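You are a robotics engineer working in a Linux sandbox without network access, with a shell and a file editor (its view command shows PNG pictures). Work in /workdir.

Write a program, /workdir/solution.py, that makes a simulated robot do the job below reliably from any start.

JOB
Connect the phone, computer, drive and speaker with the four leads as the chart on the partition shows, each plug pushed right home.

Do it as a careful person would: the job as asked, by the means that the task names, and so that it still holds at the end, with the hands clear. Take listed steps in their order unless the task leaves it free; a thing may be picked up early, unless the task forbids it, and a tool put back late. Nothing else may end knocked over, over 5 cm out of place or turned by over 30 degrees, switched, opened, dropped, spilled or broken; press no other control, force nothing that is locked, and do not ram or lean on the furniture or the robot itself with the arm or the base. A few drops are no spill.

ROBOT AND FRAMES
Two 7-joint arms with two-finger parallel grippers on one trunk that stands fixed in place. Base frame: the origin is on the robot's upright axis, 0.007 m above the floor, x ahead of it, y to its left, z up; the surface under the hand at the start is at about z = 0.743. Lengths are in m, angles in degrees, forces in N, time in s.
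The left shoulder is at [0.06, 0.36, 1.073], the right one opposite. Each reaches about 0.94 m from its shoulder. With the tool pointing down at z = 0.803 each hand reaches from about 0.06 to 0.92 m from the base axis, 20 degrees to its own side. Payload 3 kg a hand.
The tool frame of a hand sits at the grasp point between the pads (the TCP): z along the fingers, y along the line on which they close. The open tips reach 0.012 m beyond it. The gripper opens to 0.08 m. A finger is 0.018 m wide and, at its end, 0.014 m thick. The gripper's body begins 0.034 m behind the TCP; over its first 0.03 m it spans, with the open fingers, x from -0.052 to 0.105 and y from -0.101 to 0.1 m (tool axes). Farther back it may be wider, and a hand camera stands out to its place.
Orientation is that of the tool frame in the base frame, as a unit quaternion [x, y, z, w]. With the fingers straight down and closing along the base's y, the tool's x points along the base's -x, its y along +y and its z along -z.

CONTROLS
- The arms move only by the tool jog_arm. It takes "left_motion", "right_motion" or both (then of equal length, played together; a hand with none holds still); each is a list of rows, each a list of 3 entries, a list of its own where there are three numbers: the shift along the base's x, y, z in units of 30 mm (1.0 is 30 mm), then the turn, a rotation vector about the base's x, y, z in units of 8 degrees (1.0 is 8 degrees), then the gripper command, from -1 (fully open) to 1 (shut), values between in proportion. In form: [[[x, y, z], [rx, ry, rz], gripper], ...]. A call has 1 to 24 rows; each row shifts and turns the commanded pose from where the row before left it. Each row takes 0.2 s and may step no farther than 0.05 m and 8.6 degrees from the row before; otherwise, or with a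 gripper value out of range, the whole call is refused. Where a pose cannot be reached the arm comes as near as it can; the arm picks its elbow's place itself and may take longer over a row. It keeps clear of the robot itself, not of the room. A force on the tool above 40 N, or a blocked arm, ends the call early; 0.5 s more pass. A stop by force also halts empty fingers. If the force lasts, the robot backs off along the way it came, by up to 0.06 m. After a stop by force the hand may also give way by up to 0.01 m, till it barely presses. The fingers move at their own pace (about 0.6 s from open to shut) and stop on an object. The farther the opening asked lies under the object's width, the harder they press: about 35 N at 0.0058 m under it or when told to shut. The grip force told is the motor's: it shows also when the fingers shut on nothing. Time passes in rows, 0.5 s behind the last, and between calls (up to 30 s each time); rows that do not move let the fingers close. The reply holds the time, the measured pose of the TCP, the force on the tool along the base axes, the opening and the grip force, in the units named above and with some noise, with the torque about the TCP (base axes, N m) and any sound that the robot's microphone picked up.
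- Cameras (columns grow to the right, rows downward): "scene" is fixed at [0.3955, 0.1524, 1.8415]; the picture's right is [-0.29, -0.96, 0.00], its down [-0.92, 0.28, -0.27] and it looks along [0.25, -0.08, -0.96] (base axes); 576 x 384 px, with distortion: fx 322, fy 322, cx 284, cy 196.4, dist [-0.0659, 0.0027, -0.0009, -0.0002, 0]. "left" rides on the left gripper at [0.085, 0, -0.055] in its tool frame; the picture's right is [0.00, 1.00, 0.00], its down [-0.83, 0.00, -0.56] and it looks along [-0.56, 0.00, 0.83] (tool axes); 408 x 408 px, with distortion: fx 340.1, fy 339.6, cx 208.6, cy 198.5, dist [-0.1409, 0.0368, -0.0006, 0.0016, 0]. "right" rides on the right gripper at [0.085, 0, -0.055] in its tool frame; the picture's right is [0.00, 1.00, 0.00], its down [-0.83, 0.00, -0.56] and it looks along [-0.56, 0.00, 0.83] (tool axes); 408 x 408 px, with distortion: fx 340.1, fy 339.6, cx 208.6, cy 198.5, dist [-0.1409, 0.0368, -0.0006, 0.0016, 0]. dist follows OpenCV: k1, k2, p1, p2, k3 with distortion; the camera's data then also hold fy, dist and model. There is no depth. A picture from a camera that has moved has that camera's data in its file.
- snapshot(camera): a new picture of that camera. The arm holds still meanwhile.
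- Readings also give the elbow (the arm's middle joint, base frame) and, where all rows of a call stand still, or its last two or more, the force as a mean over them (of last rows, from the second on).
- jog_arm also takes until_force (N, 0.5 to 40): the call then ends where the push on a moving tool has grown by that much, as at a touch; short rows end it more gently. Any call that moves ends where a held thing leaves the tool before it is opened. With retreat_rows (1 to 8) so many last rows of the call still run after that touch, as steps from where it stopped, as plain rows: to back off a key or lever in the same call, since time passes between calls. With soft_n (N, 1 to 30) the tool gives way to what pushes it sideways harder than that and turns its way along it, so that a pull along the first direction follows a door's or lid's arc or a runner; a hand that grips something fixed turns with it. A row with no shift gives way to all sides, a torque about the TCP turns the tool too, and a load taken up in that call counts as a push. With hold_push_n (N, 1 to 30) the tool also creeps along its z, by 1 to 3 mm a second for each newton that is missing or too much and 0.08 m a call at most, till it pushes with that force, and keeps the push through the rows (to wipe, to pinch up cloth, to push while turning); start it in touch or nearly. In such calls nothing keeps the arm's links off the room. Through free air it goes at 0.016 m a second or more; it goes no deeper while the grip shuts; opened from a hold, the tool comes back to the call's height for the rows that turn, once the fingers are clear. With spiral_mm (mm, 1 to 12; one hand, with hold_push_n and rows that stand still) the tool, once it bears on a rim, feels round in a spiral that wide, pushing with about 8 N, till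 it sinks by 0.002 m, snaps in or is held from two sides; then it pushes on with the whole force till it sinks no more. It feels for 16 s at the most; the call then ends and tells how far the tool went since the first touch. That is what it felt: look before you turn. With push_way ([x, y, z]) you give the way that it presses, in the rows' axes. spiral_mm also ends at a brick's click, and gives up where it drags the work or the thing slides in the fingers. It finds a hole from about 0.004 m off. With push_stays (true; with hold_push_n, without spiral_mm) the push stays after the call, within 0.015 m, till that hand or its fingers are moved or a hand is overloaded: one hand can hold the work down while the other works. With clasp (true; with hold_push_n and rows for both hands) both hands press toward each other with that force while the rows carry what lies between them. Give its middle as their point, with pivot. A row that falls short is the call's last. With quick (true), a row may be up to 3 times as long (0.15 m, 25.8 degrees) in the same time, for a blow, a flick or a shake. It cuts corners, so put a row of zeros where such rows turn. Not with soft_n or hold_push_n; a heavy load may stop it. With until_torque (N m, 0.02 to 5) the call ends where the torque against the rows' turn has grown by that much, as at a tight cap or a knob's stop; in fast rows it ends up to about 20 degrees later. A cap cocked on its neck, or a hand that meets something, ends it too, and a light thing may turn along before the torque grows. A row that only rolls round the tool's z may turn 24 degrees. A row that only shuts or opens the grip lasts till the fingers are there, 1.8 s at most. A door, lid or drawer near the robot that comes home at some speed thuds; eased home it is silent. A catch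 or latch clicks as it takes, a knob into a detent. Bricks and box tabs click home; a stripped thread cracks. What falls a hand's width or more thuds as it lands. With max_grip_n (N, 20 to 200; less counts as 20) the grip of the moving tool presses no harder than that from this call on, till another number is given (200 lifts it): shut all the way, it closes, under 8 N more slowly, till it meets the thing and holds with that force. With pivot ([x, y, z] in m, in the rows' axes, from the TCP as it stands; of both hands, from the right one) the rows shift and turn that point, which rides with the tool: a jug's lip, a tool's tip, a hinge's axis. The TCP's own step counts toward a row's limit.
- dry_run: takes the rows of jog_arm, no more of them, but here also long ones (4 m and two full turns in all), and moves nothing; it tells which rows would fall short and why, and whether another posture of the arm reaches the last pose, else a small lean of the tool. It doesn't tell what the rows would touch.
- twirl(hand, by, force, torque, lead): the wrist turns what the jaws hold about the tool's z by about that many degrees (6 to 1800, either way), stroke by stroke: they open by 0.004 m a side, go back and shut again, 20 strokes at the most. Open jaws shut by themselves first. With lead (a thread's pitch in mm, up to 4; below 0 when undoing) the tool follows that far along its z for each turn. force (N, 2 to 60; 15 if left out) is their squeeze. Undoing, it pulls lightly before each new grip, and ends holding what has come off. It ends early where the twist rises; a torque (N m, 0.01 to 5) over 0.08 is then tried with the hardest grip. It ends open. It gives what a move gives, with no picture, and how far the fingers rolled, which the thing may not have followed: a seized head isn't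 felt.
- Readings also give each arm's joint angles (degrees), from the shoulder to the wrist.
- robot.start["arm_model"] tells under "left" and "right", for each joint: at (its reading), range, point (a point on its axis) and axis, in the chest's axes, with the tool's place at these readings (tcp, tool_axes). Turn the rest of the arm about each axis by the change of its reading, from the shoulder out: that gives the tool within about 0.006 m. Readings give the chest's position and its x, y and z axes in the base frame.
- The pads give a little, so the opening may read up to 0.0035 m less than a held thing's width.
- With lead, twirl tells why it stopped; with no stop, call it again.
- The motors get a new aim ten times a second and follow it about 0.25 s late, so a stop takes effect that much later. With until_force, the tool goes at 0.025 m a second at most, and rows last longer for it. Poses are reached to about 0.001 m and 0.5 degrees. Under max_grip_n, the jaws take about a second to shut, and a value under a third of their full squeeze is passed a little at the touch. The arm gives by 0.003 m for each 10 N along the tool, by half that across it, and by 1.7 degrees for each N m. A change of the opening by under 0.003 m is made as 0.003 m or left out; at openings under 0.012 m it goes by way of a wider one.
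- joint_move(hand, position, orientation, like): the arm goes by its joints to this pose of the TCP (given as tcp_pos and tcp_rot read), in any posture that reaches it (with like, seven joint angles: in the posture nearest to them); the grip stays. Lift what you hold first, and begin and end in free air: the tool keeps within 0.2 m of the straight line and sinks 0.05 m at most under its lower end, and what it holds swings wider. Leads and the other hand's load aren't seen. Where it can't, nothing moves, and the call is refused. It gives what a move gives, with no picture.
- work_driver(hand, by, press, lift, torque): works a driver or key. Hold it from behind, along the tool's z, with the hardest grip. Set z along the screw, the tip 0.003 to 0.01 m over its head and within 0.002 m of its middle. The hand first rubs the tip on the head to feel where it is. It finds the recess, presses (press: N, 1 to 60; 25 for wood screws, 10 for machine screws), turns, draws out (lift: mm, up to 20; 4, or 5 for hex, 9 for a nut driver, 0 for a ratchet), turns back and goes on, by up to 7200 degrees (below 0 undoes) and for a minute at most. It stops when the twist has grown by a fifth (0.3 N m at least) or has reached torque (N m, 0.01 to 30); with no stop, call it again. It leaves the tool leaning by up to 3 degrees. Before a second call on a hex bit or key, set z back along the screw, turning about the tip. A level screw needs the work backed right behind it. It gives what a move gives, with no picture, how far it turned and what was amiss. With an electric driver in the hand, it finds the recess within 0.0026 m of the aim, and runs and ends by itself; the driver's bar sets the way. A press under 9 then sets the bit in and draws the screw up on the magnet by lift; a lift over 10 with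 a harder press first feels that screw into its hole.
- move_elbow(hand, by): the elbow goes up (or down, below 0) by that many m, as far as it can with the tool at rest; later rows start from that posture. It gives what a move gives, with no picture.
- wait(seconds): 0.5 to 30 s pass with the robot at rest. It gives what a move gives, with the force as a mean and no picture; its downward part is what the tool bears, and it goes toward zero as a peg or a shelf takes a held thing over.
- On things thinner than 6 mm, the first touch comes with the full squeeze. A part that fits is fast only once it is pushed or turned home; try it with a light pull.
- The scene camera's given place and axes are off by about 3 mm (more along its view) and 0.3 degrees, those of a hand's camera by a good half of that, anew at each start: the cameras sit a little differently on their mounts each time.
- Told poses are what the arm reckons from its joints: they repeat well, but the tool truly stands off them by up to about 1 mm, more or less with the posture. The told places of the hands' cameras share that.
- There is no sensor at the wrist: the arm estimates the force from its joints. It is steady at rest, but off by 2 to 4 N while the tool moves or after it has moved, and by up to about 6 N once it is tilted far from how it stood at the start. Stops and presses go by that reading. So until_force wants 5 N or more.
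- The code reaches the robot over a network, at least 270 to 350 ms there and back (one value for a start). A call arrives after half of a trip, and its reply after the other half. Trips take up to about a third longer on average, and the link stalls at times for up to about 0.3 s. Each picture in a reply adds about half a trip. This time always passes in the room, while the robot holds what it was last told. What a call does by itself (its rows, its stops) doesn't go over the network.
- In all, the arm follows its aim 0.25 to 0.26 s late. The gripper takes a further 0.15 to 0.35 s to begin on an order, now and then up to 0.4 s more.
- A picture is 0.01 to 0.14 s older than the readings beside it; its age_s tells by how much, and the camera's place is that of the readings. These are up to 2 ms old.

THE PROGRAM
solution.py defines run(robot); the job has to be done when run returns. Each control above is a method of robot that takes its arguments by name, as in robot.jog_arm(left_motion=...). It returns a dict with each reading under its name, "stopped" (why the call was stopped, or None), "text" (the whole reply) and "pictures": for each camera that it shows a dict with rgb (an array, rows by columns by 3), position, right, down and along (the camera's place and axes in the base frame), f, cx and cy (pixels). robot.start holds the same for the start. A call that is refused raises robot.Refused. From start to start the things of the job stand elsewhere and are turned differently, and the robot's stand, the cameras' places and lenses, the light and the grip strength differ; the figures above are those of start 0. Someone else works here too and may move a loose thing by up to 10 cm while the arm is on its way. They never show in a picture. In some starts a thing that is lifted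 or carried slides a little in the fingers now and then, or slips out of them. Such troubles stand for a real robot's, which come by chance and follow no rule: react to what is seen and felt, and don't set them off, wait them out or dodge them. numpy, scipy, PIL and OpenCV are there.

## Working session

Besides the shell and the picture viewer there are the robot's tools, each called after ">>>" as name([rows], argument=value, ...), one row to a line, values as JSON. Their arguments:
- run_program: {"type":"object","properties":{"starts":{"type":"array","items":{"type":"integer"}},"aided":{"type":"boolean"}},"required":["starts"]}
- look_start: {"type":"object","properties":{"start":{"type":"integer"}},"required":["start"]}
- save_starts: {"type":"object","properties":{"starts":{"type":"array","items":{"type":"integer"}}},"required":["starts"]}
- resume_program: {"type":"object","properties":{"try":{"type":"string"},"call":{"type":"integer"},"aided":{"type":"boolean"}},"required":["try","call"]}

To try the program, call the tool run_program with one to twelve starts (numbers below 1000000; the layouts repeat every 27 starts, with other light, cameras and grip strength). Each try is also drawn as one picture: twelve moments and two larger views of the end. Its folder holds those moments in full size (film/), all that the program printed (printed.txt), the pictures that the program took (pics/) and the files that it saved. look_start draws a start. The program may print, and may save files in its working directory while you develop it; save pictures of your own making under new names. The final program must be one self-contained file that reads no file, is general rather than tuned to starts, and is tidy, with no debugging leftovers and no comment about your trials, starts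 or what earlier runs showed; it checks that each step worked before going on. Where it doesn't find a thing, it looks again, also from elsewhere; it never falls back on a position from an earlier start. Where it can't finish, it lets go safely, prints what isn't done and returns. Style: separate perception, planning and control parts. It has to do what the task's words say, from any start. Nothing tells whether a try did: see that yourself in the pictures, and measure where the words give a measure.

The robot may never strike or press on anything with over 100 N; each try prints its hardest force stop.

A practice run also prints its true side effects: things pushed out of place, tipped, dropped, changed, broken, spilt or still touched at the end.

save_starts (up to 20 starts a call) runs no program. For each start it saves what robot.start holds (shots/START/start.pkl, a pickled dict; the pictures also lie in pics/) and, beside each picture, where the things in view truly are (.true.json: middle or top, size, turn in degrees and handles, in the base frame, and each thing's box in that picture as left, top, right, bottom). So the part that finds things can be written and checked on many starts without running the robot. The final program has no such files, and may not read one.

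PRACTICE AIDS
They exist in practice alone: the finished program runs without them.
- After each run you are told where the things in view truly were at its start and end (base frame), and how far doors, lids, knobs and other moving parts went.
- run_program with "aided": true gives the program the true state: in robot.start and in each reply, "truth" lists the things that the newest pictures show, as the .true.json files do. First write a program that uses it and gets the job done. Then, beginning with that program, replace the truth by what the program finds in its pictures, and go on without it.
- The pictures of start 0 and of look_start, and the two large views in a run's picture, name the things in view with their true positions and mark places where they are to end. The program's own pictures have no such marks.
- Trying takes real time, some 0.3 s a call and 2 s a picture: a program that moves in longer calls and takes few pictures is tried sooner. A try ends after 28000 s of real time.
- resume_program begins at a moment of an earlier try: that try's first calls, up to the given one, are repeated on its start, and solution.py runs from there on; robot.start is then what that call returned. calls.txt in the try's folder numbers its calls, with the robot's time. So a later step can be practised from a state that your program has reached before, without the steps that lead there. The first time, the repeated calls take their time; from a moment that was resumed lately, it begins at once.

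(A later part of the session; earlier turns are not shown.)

```bash
cd /workdir && wc -l src/*.py && cat src/f_job.py
```

```text
  213 src/a_parts.py
  296 src/b_camera.py
  289 src/c_leads.py
   70 src/d1_rod.py
  364 src/d2_plan.py
  178 src/e_arms.py
  443 src/f_job.py
 1853 total


# ======================================================================================
# The job
# ======================================================================================

MOST_STEPS = 70
PROBES = 0.0018 * np.array([(0, 0), (0, 1), (0, -1), (1, 0), (-1, 0), (0, 2), (0, -2), (0, 3), (0, -3)])    # in y, z
PUSHES = (13, 17, 20, 23, 25, 27, 29, 30, 31, 32, 32, 32)       # in N


class Job:
    """Looks, plans one step, takes it and looks again, till all plugs are home."""

    def __init__(self, robot):
        self.arms = Arms(robot)
        self.wiring = {}        # for each lead's colour, its two sockets
        self.home = set()       # the sockets whose plugs were felt to go home
        self.history = []       # the steps taken, and whether they worked
        self.cartridges = np.zeros((0, 5))

    # ---- moving ----------------------------------------------------------------------

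    def rest(self, side):
        pose = np.r_[self.arms.shoulder(side) + RESTS[side], 0, 0, 0]
        if norm(self.arms.pose(side)[:3] - pose[:3]) > 0.01:
            self.arms.fly(side, pose)

    def retire(self):
        """Take both hands back to where they started."""
        arms = self.arms
        for side in sorted(SIDES, key=lambda side: arms.pose(side)[2]):
            with suppress(Setback):
                arms.fly(side, np.r_[arms.frame.from_base(arms.robot.start[f"{side}_tcp_pos"]), -arms.frame.yaw, 0, 0])

    def travel(self, side, pose):
        """Take a hand to a pose in free air, with the other one out of its way."""
        self.rest("left" if side == "right" else "right")
        self.arms.fly(side, [np.r_[pose[:2], max(pose[2], 0.18), pose[3:]], pose])

    def ease(self, side, path, step=0.012):
        """Move slowly, giving up at a touch or where the hand doesn't get there."""
        if not self.arms.move(side, path, step, until_force=10):
            raise Setback("the hand met something or lost its hold")
        miss = self.arms.pose(side) - np.atleast_2d(path)[-1]
        if norm(miss[:3]) > 0.006 or norm(miss[3:]) > 5:
            raise Setback("the arm didn't reach")

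    # ---- looking ---------------------------------------------------------------------

    def look_from(self, poses):
        """Pictures from both hands; the one that stands farther to the other's side moves first."""
        arms = self.arms
        order = sorted(poses, key=lambda side: SIDES[side] * (arms.pose(side) - poses[side])[1])
        for side in order:
            arms.ask_opening(side, FULL_OPENING)
            arms.fly(side, poses[side])
        if norm((arms.pose(order[0]) - poses[order[0]])[:3]) > 0.02:
            arms.fly(order[0], poses[order[0]])
        return [arms.look(side) for side in poses]

    def find_desk(self):
        arms = self.arms
        views = [arms.view(side, arms.robot.start["pictures"][side]) for side in SIDES]
        for ahead, aside in ((0.72, 0.1), (0.64, 0.0), (0.80, 0.2), (0.72, -0.1), (0.72, 0.25)):
            frame = find_row(views, DESK_HEIGHT)
            if frame:
                arms.frame = frame
                frame = refine_row(self.look_from({side: looking_at((0, y, SOCKET_HEIGHT), 0.24, 0, 8)
                                                   for side, y in zip(SIDES, (0.29, -0.04))}), frame)
            arms.frame = frame or Frame()
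            if frame:
                return
            views = self.look_from({side: looking_at((ahead, aside + 0.17 * sign, DESK_HEIGHT), 0.38, 0, 0)
                                    for side, sign in SIDES.items()})
        raise Setback("the sockets weren't found")

    def study_chart(self):
        for (distance, y), side in product(((0.55, -0.02), (0.50, 0.03), (0.62, -0.07)), ("right", "left")):
            target = np.array([CHART_X, y, 0.15])
            self.travel(side, looking_at(target, distance, heading_of(target - self.arms.shoulder(side)), 38))
            self.wiring = read_chart(self.arms.look(side)) or {}
            if self.wiring:
                return
        raise Setback("the chart couldn't be read")

    def hiding(self):
        return [box_corners(box) for box in self.cartridges[:1]]

    def survey(self, aside):
        """The leads as they lie now; one that isn't made out is looked for from other places."""
        leads, views = {}, []
        for x, y, distance, lean, last in ((-0.11, 0.10, 0.47, -15, False), (-0.16, 0.04, 0.45, -32, False),
                                           (-0.15, 0.17, 0.42, -5, True)):
            views += self.look_from({side: looking_at((x, y + aside + 0.18 * sign, 0), distance, 0, lean)
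                                     for side, sign in SIDES.items()})
            cartridges = find_cartridges(views[1:] + views[:1])
            if len(cartridges):
                self.cartridges = cartridges
            for colour, sockets in self.wiring.items():
                if colour in leads:
                    continue
                known = {socket: Plug.seated(colour, socket) for socket in self.home if last}
                seated = [seated_plug(views, colour, socket) or known.get(socket) for socket in sockets]
                lead = find_lead(views, colour, sockets[0].kind, list(filter(None, seated)), self.hiding(), last)
                if lead:
                    leads[colour] = lead
                    self.home -= set(sockets) - {plug.socket for plug in lead.plugs}
            note("survey", views=views, leads=leads)
            if len(leads) == len(self.wiring):
                break
        mark_layers(views[:2], leads)
        return leads

    def inspect(self):
        """Look closely at all plugs; one that stands out of its socket no longer counts as home."""
        plugs = sorted(((colour, socket) for colour, sockets in self.wiring.items() for socket in sockets),
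                       key=lambda plug: -plug[1].y)
        while plugs:
            group = [(colour, socket) for colour, socket in plugs if socket.y > plugs[0][1].y - 0.16]
            target = np.array([-0.01, np.mean([socket.y for _, socket in group]), SOCKET_HEIGHT])
            side = min(SIDES, key=lambda side: norm(self.arms.shoulder(side) - target))
            self.travel(side, looking_at(target, 0.22, 0, -12))
            view = self.arms.look(side)
            for colour, socket in group:
                plug = seated_plug([view], colour, socket)
                note("inspect", name=socket.name, out=plug.pose[0] + BODY / 2 if plug else "None", views=[view])
                if not plug or plug.pose[0] < -BODY / 2 - 0.004:
                    self.home.discard(socket)
            plugs = plugs[len(group):]

    # ---- taking hold and letting go --------------------------------------------------

    def close_on(self, side, widths):
        if np.abs(self.arms.grip(side, 0) + PAD_GIVE - np.array(widths)).min() > 0.0016:
            raise Setback("the fingers didn't get a proper hold")

    def grip_at(self, side, pose, widths, boxes):
        """Feel down to the pose, or to the desk under it, and take hold of a thing of one of those widths."""
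        arms = self.arms
        if clearance(pose[None], arms.opening(side), boxes)[0] < -0.002:
            raise Setback("there is no room for the hand")
        self.ease(side, np.r_[pose[:2], max(arms.pose(side)[2] - 0.01, pose[2] + 0.02), pose[3:]])
        if arms.move(side, moved(pose, (0, 0, 0.007)), 0.006, until_force=8):
            arms.move(side, moved(pose, (0, 0, -0.004)), 0.0015, until_force=6)
        note("down", side=side, pose=pose)
        if arms.pose(side)[2] > pose[2] + 0.006:
            raise Setback("the fingers didn't get down")
        arms.shift(side, (0, 0, 0.0004))
        self.close_on(side, widths)

    def tip_over(self, step, planner):
        """Lay a plug that was gripped on its side flat: one finger draws its top over, the other presses it down."""
        arms, side, kind = self.arms, step.grasp.side, step.plug.kind
        hand = arms.pose(side)
        tip = hand[:3] + TIP * tool_axes(hand[3:])[:, 2]
        above = np.r_[tip[:2], TIP + kind.height + 0.013, hand[3], 0, hand[5]]
        way = planner.way_to_tip(step, above)
        if way is None:
            return
        arms.grip(side, kind.width + 0.009)
        self.ease(side, [np.r_[hand[:2], above[2], hand[3:]], moved(above, np.r_[-0.005 * way, 0])], 0.004)
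        arms.grip(side, kind.height)
        arms.shift(side, (0, 0, -0.017), 0.001, until_force=5)
        top, drop = arms.pose(side), kind.width - kind.height
        stroke = ((0.008, 0.0007), (0.011, 0.0015), (0.018, drop), (0.030, drop))
        arms.move(side, [moved(top, np.r_[ahead * way, -down]) for ahead, down in stroke], 0.001, until_force=15)

    def take_plug(self, step, planner):
        """Look closely at a plug and grip it; gives its pose against the hand's."""
        arms, grasp, side, kind = self.arms, step.grasp, step.grasp.side, step.plug.kind

        def grasp_pose(plug):
            x, y, z, yaw = plug.pose[:4]
            pose = carried(grasp.pose, step.plug.pose, np.r_[x, y, max(z - 0.004, kind.height / 2), yaw, 0, 0])
            pose[3] = grasp.pose[3] + wrap(pose[3] - grasp.pose[3])
            return pose

        views = [arms.look(side)]
        plug = find_again(views[0], step.plug, self.hiding())
        self.ease(side, moved(grasp_pose(plug or step.plug), (0, 0, 0.05)))
        views.append(arms.look(side))
        plug = find_again(views[1], step.plug, self.hiding()) or plug
        if not plug:
            raise Setback("the plug is no longer there")
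        plug = locate_plug(views[::-1], plug, self.hiding())
        note("located", side=side, plug=plug, views=views)
        self.grip_at(side, grasp_pose(plug), (kind.width, kind.height), planner.boxes)
        if step.socket and not kind.round and arms.opening(side) < (kind.width + kind.height) / 2 - PAD_GIVE:
            self.tip_over(step, planner)
            raise Setback("the plug lay on its side")
        hold = carried(plug.pose, arms.pose(side), ORIGIN) * [1, 0, 1, 0, 0.7 * (kind is USB), 1]
        for pose in planner.way_out(plug, arms.pose(side), arms.opening(side)):
            arms.move(side, pose, 0.005, until_force=10)
        return hold

    def take_cable(self, step, boxes):
        side, pose = step.grasp.side, step.grasp.pose
        self.ease(side, moved(pose, (0, 0, 0.05)))
        tip = pose[:3] + TIP * tool_axes(pose[3:])[:, 2]
        offset = locate_cable(self.arms.look(side), step.colour, tip, pose[3])
        if offset is None:
            raise Setback("the cable is no longer there")
        self.grip_at(side, moved(pose, offset), [self.wiring[step.colour][0].kind.cable], boxes)

    def carry(self, side, colour, target, planner):
        arms = self.arms
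        start, width = arms.pose(side), arms.opening(side)
        height = planner.carry_height(colour, start, target, width)
        self.ease(side, [np.r_[pose[:2], height, pose[3:]] for pose in (start, target)])
        if arms.opening(side) < width - 0.0015:
            raise Setback("the lead slipped from the fingers")

    def rise(self, side):
        """Bring an open hand up; if a lead comes along with it, gives the heading toward that lead's slack."""
        arms, start = self.arms, self.arms.pose(side)
        arms.move(side, [moved(start, (0, 0, rise)) for rise in (0.005, 0.012, 0.02, 0.03)])
        free = arms.move(side, np.r_[start[:2], 0.16, start[3:]], until_force=9)
        view = arms.look(side)
        note("risen", side=side, free=str(free), snag=str(find_snag(view, self.hiding())), views=[view])
        if not free and norm(arms.force(side)[:2]) > 6:
            return heading_of(arms.force(side))
        return find_snag(view, self.hiding())

    def let_go(self, side, boxes):
        """Open and come up; a lead that clings to the fingers is slackened till it falls off."""
        arms = self.arms
        if norm(arms.force(side)) > 8:
            arms.shift(side, ARM_GIVE * arms.force(side), 0.004)
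        if arms.grips[side] == 1:
            arms.grip(side, max(arms.opening(side) + 0.010, 0.016))
        heading = self.rise(side)
        for opening, aside in ((arms.opening(side), 0), (0.05, 30), (0.01, -50), (0.06, 60)):
            if heading is None:
                return
            here = arms.pose(side)
            there = np.r_[here[:2] + 0.04 * direction(heading + aside), 0.03, here[3] + aside / 2, 0, 0]
            while there[2] < 0.16 and clearance(np.linspace(there, here, 5)[:-1], opening, boxes).min() < 0.008:
                there[2] += 0.01
            if there[2] < 0.16:
                arms.move(side, there, until_force=7)
            arms.grip(side, opening)
            heading = self.rise(side)

    def lay_down(self, side, boxes):
        """Lower what the hand holds as far as there is room, and leave it there."""
        arms = self.arms
        if arms.holds(side):
            pose = arms.pose(side)
            while pose[2] > TIP + 0.004 and clearance(pose[None], arms.opening(side) + 0.012, boxes)[0] > 0.003:
                pose[2] -= 0.001
            arms.move(side, pose, 0.004, until_force=6)
        self.let_go(side, boxes)

    # ---- plugging in -----------------------------------------------------------------

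    def aim(self, step, hold):
        """By a picture of both, the hand's poses at which the held plug may be at its socket, the likeliest first."""
        side, socket = step.grasp.side, step.socket
        view, hand = self.arms.look(side), self.arms.pose(side)
        expected = replace(step.plug, pose=carried(hold, ORIGIN, hand))
        seen, overlap, aside = sight_plug_and_socket(view, expected, hand, socket)
        note("hold", side=side, hold=hold, seen=seen, overlap=overlap, plug=expected, views=[view])
        if overlap > 0.7 and abs(seen[0] - hold[0]) > 0.007:
            raise Setback("the plug has slid in the fingers")
        if overlap > 0.7 and not socket.kind.round:
            hold = np.r_[hold[:4], np.clip(seen[4], *sorted((0, -step.grasp.pose[4]))), hold[5]]
        as_taken, as_seen = ([moved(hand_at_mouth(socket, way), (0, aside + y, z)) for y, z in PROBES]
                             for way in (hold, np.where([0, 0, 1, 0, 0, 1], seen, hold)))
        if overlap > 0.6 and np.any(np.abs(seen - hold)[[2, 5]] > (0.004, 8)):
            return as_taken[:1] + as_seen + as_taken[1:]
        return as_taken

    def probe(self, side, kind, mouth):
        """Push the held plug lightly toward its socket through that pose; gives how far past it the hand got."""
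        arms = self.arms
        if arms.pose(side)[0] > mouth[0] - 0.008:
            arms.shift(side, (min(mouth[0] - arms.pose(side)[0], 0) - 0.008, 0, 0), 0.004)
        for x in (-0.008, -0.006):
            arms.move(side, moved(mouth, (x, 0, 0)), 0.006, until_force=10)
        arms.shift(side, (0.006 + kind.nose + 0.003, 0, 0), 0.0015, until_force=11)
        note("probe", side=side, depth=arms.pose(side)[0] - mouth[0], mouth=mouth[1:3], lean=mouth[5] / 1000, at=(arms.pose(side) - mouth)[1:3])
        if arms.opening(side) < kind.width - 0.003:
            raise Setback("the plug slipped from the fingers")
        return arms.pose(side)[0] - mouth[0]

    def enter(self, side, kind, mouths):
        """Feel for the socket's opening at those poses; gives how far the plug has gone in."""
        depths, enough = [], min(kind.nose - 0.007, 0.0047)
        for mouth in mouths:
            depths.append(self.probe(side, kind, mouth))
            if depths[-1] > enough:
                return depths[-1]
            enough = min(enough, max(depths[-1], -0.003) + 0.38 * kind.nose)
        # A tight socket lets the plug in only a little farther than its rim does.
        depth = self.probe(side, kind, mouths[np.argmax(depths)])
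        if depth < max(np.median(depths) + 0.2 * kind.nose, 0):
            raise Setback("the plug didn't go in")
        return depth

    def push_straight(self, side, farthest):
        """Push harder and harder, giving way to side forces, till a snap is heard or the hand is at that x."""
        arms = self.arms
        # An arm gives least along the line from its shoulder, so a straight push has to be asked for askew.
        way = np.array([1, arms.shoulder(side)[1] - arms.pose(side)[1], 0.15])
        for index, force in enumerate(PUSHES):
            if "snap" in arms.sounds or arms.pose(side)[0] > farthest:
                break
            felt = arms.force(side)
            ahead = min((force + felt[0]) * 1.6 * ARM_GIVE, 0.002 if index else 0.006)
            rocking = direction(135 * index) * 2.5 * (force > 27)
            moving = arms.shift(side, ahead * way + np.r_[0, felt[1:] + rocking] * ARM_GIVE, 0.002)
            note("push", side=side, short=farthest - arms.pose(side)[0])
            if not moving:
                break
        arms.shift(side, min(arms.force(side)[0] + 3, 0) * 1.3 * ARM_GIVE * way, 0.004)
        note("eased", side=side)
        return "snap" in arms.sounds

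    def regrip(self, side, kind, pose):
        self.arms.grip(side, kind.width + 0.007)
        self.ease(side, pose, 0.004)
        self.arms.grip(side, 0)

    def seat(self, side, socket, way):
        """Push a plug that has entered its socket the rest of the way; if need be, from behind by its boot."""
        start = self.arms.pose(side)
        if not self.push_straight(side, start[0] + way + 0.002):
            behind = np.r_[start[0] - BODY / 2 - FINGER_HALF_WIDTH, start[1], SOCKET_HEIGHT + 0.005, 0, 0, LEAN]
            self.regrip(side, socket.kind, behind)
            if not self.push_straight(side, start[0]):
                self.regrip(side, socket.kind, np.r_[start[0] + way / 2, behind[1:]])
                raise Setback("the plug didn't go home")
        self.home.add(socket)

    def withdraw(self, side, colour, planner):
        """Take a held plug back from the sockets to where it can be laid down and taken anew."""
        arms = self.arms
        if arms.holds(side):
            with suppress(Setback):
                arms.move(side, np.r_[-0.05, arms.pose(side)[1:]], 0.003, until_force=30)
                self.carry(side, colour, planner.spare_place(colour, side, arms.pose(side)), planner)

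    def plug_in(self, step, hold, planner):
        side, socket = step.grasp.side, step.socket
        facing = moved(hand_at_mouth(socket, hold), (-STAND_OFF, 0, 0))
        self.carry(side, step.colour, facing, planner)
        try:
            self.ease(side, facing)
            self.arms.sounds.clear()
            self.seat(side, socket, socket.kind.nose - self.enter(side, socket.kind, self.aim(step, hold)))
        except Setback:
            self.withdraw(side, step.colour, planner)
            raise
        self.let_go(side, planner.boxes)

    def reseat(self, plug, planner):
        """Push home a plug that sits part of the way in its socket, or else take it out."""
        arms, side = self.arms, planner.sides_for(plug.socket)[0]
        pose = plug.pose + [-0.003, 0, 0.007, 0, 0, LEAN]
        arms.ask_opening(side, plug.kind.width + 0.010)
        self.travel(side, np.r_[pose[:2], 0.10, pose[3:]])
        self.ease(side, pose)
        self.close_on(side, [plug.kind.width])
        try:
            arms.sounds.clear()
            self.seat(side, plug.socket, -BODY / 2 - plug.pose[0] + 0.001)
        except Setback:
            self.withdraw(side, plug.colour, planner)
            raise
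        self.let_go(side, planner.boxes)

    # ---- the whole job ---------------------------------------------------------------

    def take_step(self, step, planner):
        side, pose = step.grasp.side, step.grasp.pose
        self.arms.ask_opening(side, step.grasp.opening)
        self.travel(side, np.r_[pose[:2], 0.13, pose[3], 0, -8])
        self.arms.place_elbow(side, [pose, step.target, moved(step.target, (0.04 * bool(step.socket), 0, 0.13))])
        hold = self.take_plug(step, planner) if step.plug else self.take_cable(step, planner.boxes)
        if step.socket:
            self.plug_in(step, hold, planner)
        else:
            self.carry(side, step.colour, step.target, planner)
            self.lay_down(side, planner.boxes)

    def attempt(self, action, subject, planner):
        """Whether an action worked; if it didn't, the hand has let go and come up again."""
        try:
            action(subject, planner)
            return True
        except Setback as setback:
            print(f"{subject.colour} lead: {setback}; looking again")
            side = min(SIDES, key=lambda side: self.arms.pose(side)[2])
            note("setback", side=side)
            self.lay_down(side, planner.boxes)
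            return False

    def open_ends(self):
        return [(colour, socket) for colour, sockets in self.wiring.items() for socket in sockets
                if socket not in self.home]

    def connect_all(self):
        reseated, stances = [], [0.0, -0.09, -0.04]
        for _ in range(MOST_STEPS):
            if not self.open_ends():
                self.inspect()
            if not self.open_ends():
                return
            leads = self.survey(stances[0])
            planner = Planner(leads, self.wiring, self.cartridges, {side: self.arms.shoulder(side) for side in SIDES},
                              self.history)
            unsure = [plug for lead in leads.values() for plug in lead.plugs
                      if plug.socket and plug.socket not in self.home and reseated.count(plug.socket) < 3]
            if unsure:
                note("press", name=unsure[0].socket.name)
                reseated.append(unsure[0].socket)
                self.attempt(self.reseat, unsure[0], planner)
                continue
            step = planner.next_step()
            note("plan", planner=planner, step=step)
            if step:
                self.history.append((step, self.attempt(self.take_step, step, planner)))
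            elif len(stances) > 1:
                stances.pop(0)
            else:
                raise Setback("no way was found to get at the rest")


def run(robot):
    job = Job(robot)
    note("job", job=job)
    try:
        job.find_desk()
        job.study_chart()
        job.connect_all()
    except Setback as setback:
        print(f"Stopped: {setback}")
    job.retire()
    if not job.wiring:
        print("Not done: no lead is connected")
    for colour, socket in job.open_ends():
        print(f"Not done: the {colour} lead isn't home in {socket.name}")
```

```bash
cd /workdir && cat build.sh && cat ed.py && ls
```

```text
#!/bin/bash
cd /workdir; cat src/*.py | grep -v '^ *note(' > sol.py
if [ "$1" = final ]; then cp sol.py solution.py; else cat src/*.py exp/dbg.py > solution.py; fi
def sub(path, old, new, count=1):
    path='/workdir/'+path if '/' in path else [p for p in __import__('glob').glob('/workdir/src/*.py') if p.split('/')[-1].startswith(path)][0]
    s=open(path).read(); assert old in s,(path,old[:60]); open(path,'w').write(s.replace(old,new,count))
def between(path, a, b, new):
    path=[p for p in __import__('glob').glob('/workdir/src/*.py') if p.split('/')[-1].startswith(path)][0]
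    s=open(path).read(); i=s.index(a); j=s.index(b,i) if b else len(s); open(path,'w').write(s[:i]+new+s[j:])
armsim.py
build.sh
callno.py
dev.py
draw.py
e1.py
e2.py
e3.py
e4.py
ecommon.py
ed.py
exp
lab.py
lay.py
layouts.pkl
lib0.py
mklay.py
mkres.py
mont.py
offline.py
pick.py
pics
row0.py
rows.pkl
runs
shots
show.py
sol.py
solution.py
src
src_019
src_028
src_030
start0
t_aim.py
t_bend.py
t_cost.py
t_depth.py
t_elbow.py
t_fc.py
t_fc2.py
t_guard.py
t_hold.py
t_lead.py
t_loc.py
t_mount.py
t_probe.py
t_rod.py
t_roll.py
t_row.py
t_sharp.py
t_snag.py
t_trace.py
tmp
tr.py
```

```bash
cd /workdir && cat src/d2_plan.py src/d1_rod.py
```

```text
# ---- where a hand fits and reaches ---------------------------------------------------

LEAN = 10               # of the hand against a plug that it is to put in
STAND_OFF = 0.028       # of a plug's nose from its socket while the camera looks at both
LOOP_HEIGHT = 0.04      # a lead that is plugged in may stand off the desk so high
REACH = 0.706           # from a shoulder to its wrist
STRIDE = (LINE_POINTS - 1) // LINKS


def hand_outline(opening):
    """Points on the lower side of a hand, in the tool frame."""
    fingers = [(x, side * (opening / 2 + y), z) for x in (-FINGER_HALF_WIDTH, FINGER_HALF_WIDTH) for side in (-1, 1)
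               for y, z in ((FINGER_THICKNESS, TIP), (0.027, -0.035))]
    body = [(x, y, z) for x, z in ((-0.026, -0.065), (-0.019, -0.0365), (0.019, -0.0365), (0.026, -0.065))
            for y in np.linspace(-0.102, 0.102, 19 if z > -0.05 else 7)]
    extras = [(x, y, z) for x, z in ((-0.052, -0.05), (0.07, -0.036), (0.108, -0.036)) for y in (-0.025, 0, 0.025)]
    return np.array(fingers + body + extras)


def box_distance(points, boxes):
    """How far each set of points keeps from the boxes."""
    x, y, z = np.moveaxis(points, -1, 0).astype(np.float32)
    distance = np.ones(len(points))
    for x0, x1, y0, y1, top in boxes.tolist():
        distance = np.minimum(distance, np.max([x0 - x, x - x1, y0 - y, y - y1, z - top], 0).min(1))
    return distance


def clearance(poses, opening, boxes):
    """How far the hand keeps from the boxes at each pose."""
    points = poses[:, :3, None] + tool_axes(poses[:, 3:]) @ hand_outline(opening).T
    return box_distance(points.transpose(0, 2, 1), boxes)


def finger_room(poses, opening, balls):
    """How far the fingers, and the gap between them, keep from balls given as (x, y, z, radius)."""
    x, y, z = np.moveaxis((balls[..., :3] - poses[:, None, :3]) @ tool_axes(poses[:, 3:]), -1, 0)
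    outside = np.abs(y) - opening / 2 - FINGER_THICKNESS - 0.45 * np.maximum(-0.005 - z, 0)
    return (np.maximum(np.abs(x) - FINGER_HALF_WIDTH, outside) - balls[..., 3]).min(1, initial=1)


def lead_balls(lines, kind):
    """Balls that fill a lead, from the tip of one nose to the other, for each of its lines."""
    ahead = np.arange(1, 7)[:, None] * (BODY / 2 + kind.nose - 0.004) / 6
    ends = [(lines[:, end, None], lines[:, end, None] - lines[:, inner, None]) for end, inner in ((0, 4), (-1, -5))]
    first, last = (place + ahead * way / norm(way)[..., None] for place, way in ends)
    radii = np.r_[[kind.width / 2] * 9, [kind.cable / 2] * (LINE_POINTS - 6), [kind.width / 2] * 9]
    return np.dstack([np.hstack([first[:, ::-1], lines, last]), np.tile(radii, (len(lines), 1))])


def stretch(shoulder, poses):
    """How far from the shoulder the wrist is at each pose."""
    along = tool_axes(poses[:, 3:])[:, :, 2]
    flange = poses[:, :3] - 0.207 * along - shoulder
    outward = flange - along * (flange * along).sum(1, keepdims=True)
    return norm(flange - 0.088 * outward / norm(outward)[:, None])


def strain(side, shoulder, poses):
    """Above 0 for poses that overstretch that arm, take it too near the other or turn its wrist too far."""
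    flange = poses[:, :3] - 0.207 * tool_axes(poses[:, 3:])[:, :, 2] - shoulder
    reach, twist = stretch(shoulder, poses), SIDES[side] * (poses[:, 3] - heading_of(flange))
    inward_twist = 150 - 60 * ramp(poses[:, 1], 0.2, 0.4)      # it swings the elbow out, toward the wall
    return np.max([(reach - REACH) / 0.1, (0.25 - reach) / 0.1, (np.abs(poses[:, 1] - shoulder[1]) - 0.56) / 0.1,
                   (twist - 112) / 60, (-twist - inward_twist) / 60], 0)


def standing(tips, angles, opening):
    """Poses at which the middle of the finger tips is over these places, and their lowest corner on the desk."""
    roll, lean = np.sin(np.radians(np.abs(angles[:, 1:]))).T
    tips = np.c_[tips, (opening / 2 + FINGER_THICKNESS) * roll + FINGER_HALF_WIDTH * lean]
    return np.c_[tips - TIP * tool_axes(angles)[:, :, 2], angles]


def hand_at_mouth(socket, hold):
    """The pose of a hand that holds a plug so, with the plug at the socket's mouth and as level as can be."""
    angles = (0, 0, hold[5] + np.clip(-hold[5], 2, 22))
    middle = (0, socket.y, SOCKET_HEIGHT) - axes_of(angles)[:, 0] * (socket.kind.nose + BODY / 2)
    return carried(ORIGIN, hold, np.r_[middle, angles])


def passes_over(starts, ends, lines):
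    """Whether the straight ways between these places lead over those lines."""
    ways = np.stack(np.broadcast_arrays(starts[..., :2], ends[..., :2]), -2)
    return crossings(ways, lines[..., ::STRIDE, :2]).any((-1, -2))


# ---- what to do next -----------------------------------------------------------------

@dataclass
class Grasp:
    side: str
    pose: np.ndarray
    opening: float
    risk: float


@dataclass
class Step:
    """Take a lead by one of its links, and put that plug into a socket or lay the lead down elsewhere."""
    colour: str
    link: int
    plug: Plug              # None for a hold on the cable
    grasp: Grasp
    target: np.ndarray
    socket: Socket
    cost: float
    outcome: np.ndarray


class Planner:
    """Chooses the step after which the least work is left; costs count in steps."""

    def __init__(self, leads, wiring, cartridges, shoulders, history):
        self.leads, self.wiring, self.cartridges = leads, wiring, cartridges
        self.shoulders, self.history = shoulders, history
        seated = [plug.socket for lead in leads.values() for plug in lead.plugs if plug.socket]
        self.boxes = np.vstack([FIXTURES, cartridges,
                                *([-BODY - BOOT, 0, socket.y - 0.009, socket.y + 0.009, 0.034] for socket in seated)])
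        self.balls = {colour: lead_balls(lead.line[None], wiring[colour][0].kind) for colour, lead in leads.items()}
        self.sockets = {}
        for colour, lead in leads.items():
            first, second = lead.plugs
            left, right = wiring[colour]
            swapped = first.socket is right or second.socket is left or (
                not first.socket and not second.socket and first.pose[1] < second.pose[1])
            self.sockets[colour] = (right, left) if swapped else (left, right)

    def balls_besides(self, colour):
        return np.hstack([balls if other != colour else balls[:, :0] for other, balls in self.balls.items()])

    def linked(self, colour, other):
        """Whether two leads are wound round each other, so that neither is on top."""
        return other in self.leads[colour].under and colour in self.leads[other].under

    def swing(self, colour, socket, heading):
        """A plug's heading, counted so that turning it to 0 leaves the lead in an open loop."""
        outward = 90 if socket is self.wiring[colour][0] else -90
        return outward + wrap(heading - outward)

    def approach(self, socket):
        x = -BODY / 2 - socket.kind.nose - STAND_OFF - 0.003
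        return np.array([x, socket.y, SOCKET_HEIGHT + 0.008, 0, 0, LEAN])

    def sides_for(self, socket):
        home = moved(self.approach(socket), (STAND_OFF + socket.kind.nose + 0.004, 0, 0))
        strains = {side: strain(side, self.shoulders[side], home[None])[0] for side in SIDES}
        return [side for side in SIDES if strains[side] <= max(min(strains.values()), -0.05)]

    def setbacks_near(self, colour, places, within=0.02):
        return sum((norm(places[..., :2] - step.grasp.pose[:2]) < within) * 1.0
                   for step, worked in self.history if step.colour == colour and not worked)

    def shifts_near(self, colour, places):
        return sum((norm(places[..., :2] - step.target[:2]) < 0.04) * 1.0
                   for step, _ in self.history if step.colour == colour and not step.socket)

    def grasps(self, colour, link, yaw=None):
        """The best grasps of a lead's link, for each hand and way round; with yaw, those fit to plug it in."""
        lead, kind = self.leads[colour], self.wiring[colour][0].kind
        plug = {0: lead.plugs[0], LINKS - 1: lead.plugs[1]}.get(link)
        index = link * STRIDE + STRIDE // 2
        own = self.balls[colour][:, np.abs(np.arange(-6, LINE_POINTS + 6) - index) > 11]
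        balls = np.hstack([own, self.balls_besides(colour)])
        if plug is None:
            place, heading = lead.line[index], heading_of(lead.line[index + 2] - lead.line[index - 2])
            width, highest = kind.cable, 0.0027
            choices = product((0,), (-20, 0, 20, 160, 180, 200), (0, -4, 4, -7, 7), (0, -12, 12))
        else:
            place, heading = plug.pose[:3], plug.pose[3]
            width, highest = kind.width, 0.004 if kind.round else 0.52 * kind.height
            rolls = (0, -4, 4, -7, 7, -10, 10, -12, 12, -14, 14)
            choices = (product((-0.001, -0.010, 0.009), (0, 180), rolls, (0, -15, 15)) if yaw is None
                       else product((-0.001, -0.005, 0.002), (0,), rolls, (LEAN, LEAN - 4)))
        choices = np.array(list(choices), float)
        tips, best = place[:2] + choices[:, :1] * direction(heading), {}
        for gap in (0.012, 0.006):
            poses = standing(tips, choices[:, 1:] + [heading, 0, 0], width + gap)
            room, clear = finger_room(poses, width + gap, balls), clearance(poses, width + gap, self.boxes)
            raised = ((width + gap) / 2 + FINGER_THICKNESS) * np.sin(np.radians(np.abs(poses[:, 4])))
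            risks = (0.35 * ramp(room, 0.007, 0) + 2.5 * ramp(room, 0, -0.012) + 0.3 * ramp(clear, 0.007, 0.001)
                     + 0.3 * (raised / highest) ** 2 + 0.1 * (gap < 0.01) + 12 * np.abs(choices[:, 0] - choices[0, 0])
                     + 0.2 * np.abs(np.sin(np.radians(choices[:, 1]))) + 0.08 * (choices[:, 3] != choices[0, 3])
                     + 0.8 * self.setbacks_near(colour, place) + 1.5 * ramp(place[2], 0.008, 0.025))
            for side, shoulder in self.shoulders.items():
                poses[:, 3] = wrist_yaw(side, shoulder, place, poses[:, 3]) if yaw is None else yaw
                strains = strain(side, shoulder, poses)
                own_risks = risks + 0.15 * ramp(strains, -0.4, 0)
                for i in np.flatnonzero((clear > 0.001) & (raised <= highest) & (strains < 0)):
                    way = (side, choices[i, 1] > 90)
                    if way not in best or own_risks[i] < best[way].risk:
                        best[way] = Grasp(side, poses[i].copy(), width + gap, own_risks[i])
        return list(best.values())

    def trouble(self, colour, socket, lines, balls):
        """The extra work before the plug at the start of these lines can go to its socket."""
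        places, yaws = lines[:, 0, :2], self.swing(colour, socket, heading_of(lines[:, 0] - lines[:, 4]))
        opening = socket.kind.width + 0.008
        leans = np.full(len(yaws), LEAN)
        level, rolled = (standing(places, np.c_[yaws, roll * np.sin(np.radians(yaws)), leans], opening)
                         for roll in (0, -8))
        clear = np.maximum(clearance(level, opening, self.boxes), clearance(rolled, opening, self.boxes))
        strains = np.min([strain(side, self.shoulders[side], level) for side in self.sides_for(socket)], 0)
        room = 1
        for other in balls:
            room = np.minimum(room, finger_room(level, opening, other))
        total = (ramp(clear, 0.006, 0.001) + 0.6 * ramp(clear, 0.02, -0.04)
                 + ramp(strains, -0.2, 0) + 0.6 * ramp(strains, 0, 1.5)
                 + 0.7 * ramp(room, 0.004, -0.004) + 0.4 * ramp(room, 0.02, -0.015)
                 + 0.7 * self.setbacks_near(colour, places))
        return 1.4 * np.minimum(total, 0.6 + 0.4 * total)

    def work_left(self, moving, outcomes, plugged):
        """The work left with the moving lead in each of those lines, and that plug of it home."""
        lines = {colour: outcomes if colour == moving else lead.line[None] for colour, lead in self.leads.items()}
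        balls = {**self.balls, moving: lead_balls(outcomes, self.wiring[moving][0].kind)}
        loose = {colour: [end for end, plug in enumerate(lead.plugs) if not plug.socket and plug is not plugged]
                 for colour, lead in self.leads.items()}
        work = np.zeros(len(outcomes))
        for colour, lead in self.leads.items():
            others = [other for other in lines if other != colour]
            for end in loose[colour]:
                own, own_balls = (points[:, ::-1] if end else points for points in (lines[colour], balls[colour]))
                around = [own_balls[:, 5 * STRIDE:], *(balls[other] for other in others)]
                work += 1 + self.trouble(colour, self.sockets[colour][end], own, around)
            for other in (other for other in others if loose[colour] and not self.linked(colour, other)):
                count = crossings(lines[colour][:, ::STRIDE], lines[other][:, ::STRIDE]).sum((1, 2))
                under = count > (0 if other in lead.under else np.inf if other != moving
                                 else int(colour in self.leads[moving].under))
                work += under * (0.7 - 0.25 * len(loose[other]))
                for end in loose[colour]:
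                    hooked = passes_over(lines[colour][:, -end], self.approach(self.sockets[colour][end]), lines[other])
                    work += under * hooked * (0.9 - 0.35 * len(loose[other]))
        return work

    def upset(self, colour, link, motions, outcomes):
        """The risk that moving a lead so tangles or strains it, drags others along or takes it out of view."""
        lead, index = self.leads[colour], link * STRIDE + STRIDE // 2
        x, y = outcomes[..., 0], outcomes[..., 1]
        risk = (3 * ramp(y.max(1), max(DESK[3] - 0.07, lead.line[:, 1].max()), DESK[3] + 0.03)
                + 3 * ramp(x.min(1), min(DESK[0] + 0.11, lead.line[:, 0].min()), DESK[0] - 0.01)
                + 3 * ramp(y.min(1), DESK[2] + 0.1, DESK[2])
                + 0.8 * ramp(box_distance(outcomes, self.cartridges), 0.02, 0))
        for other, lying in self.leads.items():
            if other in lead.under and not self.linked(colour, other):
                risk += 2 * passes_over(lead.line[index], outcomes[:, index], lying.line)
            if other != colour and not all(plug.socket for plug in lying.plugs):
                swept = passes_over(lead.line[::2 * STRIDE], outcomes[:, ::2 * STRIDE], lying.line)
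                risk += 0.3 * (other in lead.under) + 0.6 * swept.mean(1)
        if motions[0, 3] + sum(bool(plug.socket) for plug in lead.plugs) < 2:
            bends = np.radians(wrap(np.diff(heading_of(np.diff(outcomes[:, ::STRIDE], axis=1)))))
            onward = direction(heading_of(lead.line[LINE_POINTS // 2] - lead.line[index]))
            risk += 0.4 * ramp((bends ** 2).sum(1), 1, 2.5) + 0.5 * ramp(motions[:, :2] @ onward, 0.1, 0.2)
        for plug, line, links in zip(lead.plugs, (lead.line, lead.line[::-1]), (link, LINKS - 1 - link)):
            if plug.socket:
                near, far = line[links * STRIDE, :2], line[(links + 1) * STRIDE, :2]
                held = (near + far) / 2 + motions[:, :2] - 0.03 * direction(heading_of(far - near) + motions[:, 2])
                slack = (links + 0.5) * length_of(line) / LINKS - 0.07 - norm(held - plug.points([-0.04, 0, 0])[:2])
                risk += ramp(slack, 0.03, 0.01) + 100 * (slack < 0.005)
        return risk + 0.5 * norm(motions[:, :2]) + np.abs(motions[:, 2]) / 1500

    def connections(self, colour):
        lead = self.leads[colour]
        for plug, socket, link in zip(lead.plugs, self.sockets[colour], (0, LINKS - 1)):
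            yaw = self.swing(colour, socket, plug.pose[3])
            grasps = [] if plug.socket else self.grasps(colour, link, yaw)
            grasps = [grasp for grasp in grasps if grasp.side in self.sides_for(socket)]
            if grasps:
                grasp = min(grasps, key=lambda grasp: grasp.risk)
                way = Plug.seated(colour, socket).points([-0.012, 0, 0]) - plug.points([-0.012, 0, 0])
                motions = np.array([[*way[:2], -yaw, 1]])
                outcomes, _ = forecast(lead, link, motions)
                cost = (1 + grasp.risk + self.upset(colour, link, motions, outcomes)
                        + self.work_left(colour, outcomes, plug))
                yield Step(colour, link, plug, grasp, self.approach(socket), socket, cost[0], outcomes[0])

    def shifts(self, colour):
        lead = self.leads[colour]
        motions = np.array([(*far * direction(way), yaw, 0) for far in (0.04, 0.08, 0.14, 0.21, 0.29)
                            for way in range(0, 360, 30) for yaw in (0, -35, 35, -75, 75)])
        others = self.balls_besides(colour)
        lately = [step for step, _ in reversed(self.history)]
        weariness = (0.15 * sum(step.colour == colour and not step.socket for step in lately[:6])
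                     + 0.2 * len(list(takewhile(lambda step: not step.socket, lately))[1:]))
        work_now = self.work_left(colour, lead.line[None], None)
        for links, plug in (([0], lead.plugs[0]), ([2, 3, 4], None), ([5, 6, 7], None), ([8, 9, 10], None),
                            ([13, 12, 11], None), ([LINKS - 1], lead.plugs[1])):
            if plug and plug.socket:
                continue
            link, grasps = min(((link, self.grasps(colour, link)) for link in links),
                               key=lambda choice: round(min((grasp.risk for grasp in choice[1]), default=99), 1))
            if not grasps:
                continue
            middle = lead.line[link * STRIDE + STRIDE // 2]
            targets, risks = [], []
            for grasp in grasps:
                tip = grasp.pose[:3] + TIP * tool_axes(grasp.pose[3:])[:, 2] - middle
                tips = middle[:2] + motions[:, :2] + norm(tip[:2]) * direction(heading_of(tip) + motions[:, 2])
                poses = standing(tips, grasp.pose[3:] * [1, 0, 1] + motions[:, 2:3] * [1, 0, 0], grasp.opening)
                fits = ((strain(grasp.side, self.shoulders[grasp.side], poses) < 0) & (tips[:, 0] < -0.04)
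                        & (tips[:, 0] > DESK[0] + 0.04) & (tips[:, 1] < DESK[3] - 0.04)
                        & (clearance(poses, grasp.opening, self.boxes) > 0.004))
                crowded = 0.5 * ramp(finger_room(poses, grasp.opening, others), 0.008, 0)
                targets.append(poses)
                risks.append(np.where(fits, grasp.risk + crowded + 0.3 * self.shifts_near(colour, poses), np.inf))
            possible = np.flatnonzero(np.isfinite(np.min(risks, 0)))
            if len(possible):
                outcomes, sharpest = forecast(lead, link, motions[possible])
                work = self.work_left(colour, outcomes, None)
                kinking = 2.5 * ramp(sharpest - max(sharpest.min(), 20), 18, 38)
                costs = (1 + weariness + 0.15 * (plug is None) + np.min(risks, 0)[possible] + kinking + work
                         + self.upset(colour, link, motions[possible], outcomes) + 3 * ramp(work_now - work, 0.5, 0.1))
                best = possible[np.argmin(costs)]
                choice = np.argmin(risks, 0)[best]
                yield Step(colour, link, plug, grasps[choice], targets[choice][best], None, costs.min(),
                           outcomes[np.argmin(costs)])

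    def next_step(self):
        steps = [step for colour, lead in self.leads.items() if not all(plug.socket for plug in lead.plugs)
                 for step in (*self.connections(colour), *self.shifts(colour))]
        return min(steps, key=lambda step: step.cost, default=None)

    def spare_place(self, colour, side, hand):
        """Where a hand that is in front of a socket can lay its plug down with room to take it again."""
        opening = self.wiring[colour][0].kind.width + 0.012
        offsets = np.array(list(product((-0.08, -0.11, -0.14, -0.17, -0.20, -0.23), (0, -0.02, 0.02, -0.04, 0.04))))
        poses = standing(offsets + [0, hand[1]], np.tile(hand[3:], (len(offsets), 1)), opening)
        room = np.minimum(finger_room(poses, opening, self.balls_besides(colour)),
                          clearance(poses, opening, self.boxes))
        reach = max((norm(poses[:, :2] - plug.pose[:2]) for plug in self.leads[colour].plugs
                     if plug.socket and abs(plug.socket.y - hand[1]) > 0.02), default=0, key=np.max)
        return poses[np.argmin(ramp(room, 0.015, -0.015) + norm(offsets) + ramp(reach, 0.18, 0.22)
                               + ramp(strain(side, self.shoulders[side], poses), -0.1, 0))]

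    def way_to_tip(self, step, above):
        """The side to which a hand above a plug has room to tip it over, if any; the two sides take turns."""
        turns = self.wiring[step.colour].index(step.socket) + sum(
            earlier.colour == step.colour and not worked for earlier, worked in self.history if earlier.socket)
        ways = direction(above[3] + 180 * turns + np.array([90, -90]))
        room = clearance(np.array([moved(above, np.r_[0.025 * way, -0.012]) for way in ways]), 0.012, self.boxes)
        return next(iter(ways[room > 0]), None)

    def way_out(self, plug, hand, opening):
        """The poses, if any, by which a plug is drawn back before it is lifted, lest its nose catch another lead."""
        back = moved(hand, np.r_[-0.02 * direction(plug.pose[3]), 0.003])[None]
        nose = plug.points([(BODY + plug.kind.nose) / 2, 0, 0])
        covered = norm(self.balls_besides(plug.colour)[0, :, :2] - nose[:2]).min(initial=1) < 0.018
        return back[covered & (clearance(back, opening, self.boxes) > 0.003)]

    def carry_height(self, colour, start, end, opening):
        """The lowest height at which the TCP can go from one pose to another over the other things."""
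        poses = np.linspace(start, end, 30)
        height = max(start[2], end[2]) + 0.012
        for other, balls in self.balls.items():
            near = norm(balls[0, :, None, :2] - poses[:, :2]).min(1) < 0.05
            if other != colour and near.any():
                floating = LOOP_HEIGHT * any(plug.socket for plug in self.leads[other].plugs)
                height = max(height, max(balls[0, near, 2:].sum(1).max(), floating) + TIP + 0.016)
        poses[:, 2] = height
        while clearance(poses, opening, self.boxes).min() < 0.005 and poses[0, 2] < 0.075:
            poses[:, 2] += 0.005
        return poses[0, 2]


# ======================================================================================
# Planning
# ======================================================================================

# ---- how a lead moves ----------------------------------------------------------------

LINKS = 16
STIFFNESS = 1.8e-3      # a cable's bending stiffness over its friction on the desk, in m^3
SET = 0.45              # the share of its present bends that a cable keeps when it is free
PLUG_DRAG = 0.12        # a plug drags like so many m of cable
LIFTED = 4              # so many links are off the desk beside a hand or a socket


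def forecast(lead, link, motions, steps=10):
    """The lines in which a lead will lie once that link of it is moved by (x, y, yaw) and let go,
    and the sharpest bend between two of its links while it is held there.

    The lead is taken for a springy chain that drags on the desk.  A motion's fourth entry tells
    whether the link then stays where it is, as in a socket.
    """
    nodes = resample(lead.line[:, :2], LINKS + 1)
    lengths, angles = norm(np.diff(nodes, axis=0)), np.unwrap(np.radians(heading_of(np.diff(nodes, axis=0))))
    first = np.r_[nodes[0], angles]
    bend = np.diff(np.eye(LINKS + 2)[2:], axis=0)
    spring = bend.T @ bend * STIFFNESS / lengths.mean()
    before = np.tri(LINKS + 1, LINKS, -1)
    index = np.arange(LINKS + 1)
    friction = lengths.mean() + PLUG_DRAG * (index % LINKS == 0)
    gripped, fixed = np.abs(index - link - 0.5) < 1, np.zeros(LINKS + 1, bool)
    for plug, end in zip(lead.plugs, (0, LINKS)):
        if plug.socket:
            fixed |= np.abs(index - end) < 2
            friction[np.abs(index - end) <= LIFTED] = 0.001
    lifted = np.where(np.abs(index - link - 0.5) < LIFTED, 0.001, friction)

    def places(state):
        links = lengths[:, None] * direction(np.degrees(state[:, 2:]))
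        return state[:, None, :2] + before @ links, links

    def settle(state, anchors, held, drag, rounds):
        for done in range(rounds):
            points, links = places(state)
            slide = norm(points - anchors) + (0.001 if done else 0.02)
            weights = np.repeat(np.where(held, 3000.0, drag / slide)[..., None], 2, -1)
            pull = weights * (anchors - points)
            pull[..., 0] -= 200 * np.maximum(points[..., 0] + 0.012, 0)
            weights[..., 0] += 200 * (points[..., 0] > -0.012)
            swing = (links[..., ::-1] * [-1, 1]).transpose(0, 2, 1)[:, None] * before[:, None]
            slope = np.concatenate([np.broadcast_to(np.eye(2), (*swing.shape[:3], 2)), swing], -1)
            slope = slope.reshape(len(state), -1, LINKS + 2).transpose(0, 2, 1)
            curvature = (slope * weights.reshape(len(state), 1, -1)) @ slope.transpose(0, 2, 1) + spring
            push = slope @ pull.reshape(len(state), -1, 1) - ((state - SET * first) @ spring)[..., None]
            change = np.linalg.solve(curvature + 0.005 * np.eye(LINKS + 2), push)[..., 0]
            state = state + change / np.maximum(np.abs(change).max(1, keepdims=True) / 0.4, 1)
        return state

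    state = np.tile(first, (len(motions), 1))
    for part in np.linspace(0, 1, steps + 1)[1:]:
        anchors = places(state)[0]
        middle = nodes[gripped].mean(0) + part * motions[:, :2]
        half = lengths[link] / 2 * direction(np.degrees(angles[link]) + part * motions[:, 2])
        anchors[:, link], anchors[:, link + 1] = middle - half, middle + half
        state = settle(state, anchors, gripped | fixed, lifted, 4)
    sharpest = np.degrees(np.abs(np.diff(state[:, 2:])).max(1))
    stays = motions[:, 3:] > 0
    state = settle(state, places(state)[0], gripped & stays | fixed, np.where(stays, lifted, friction), 10)
    spread = np.array([np.interp(np.linspace(0, LINKS, LINE_POINTS), index, unit) for unit in np.eye(LINKS + 1)])
    return np.dstack([spread.T @ places(state)[0], np.tile(lead.line[:, 2], (len(state), 1))]), sharpest
```

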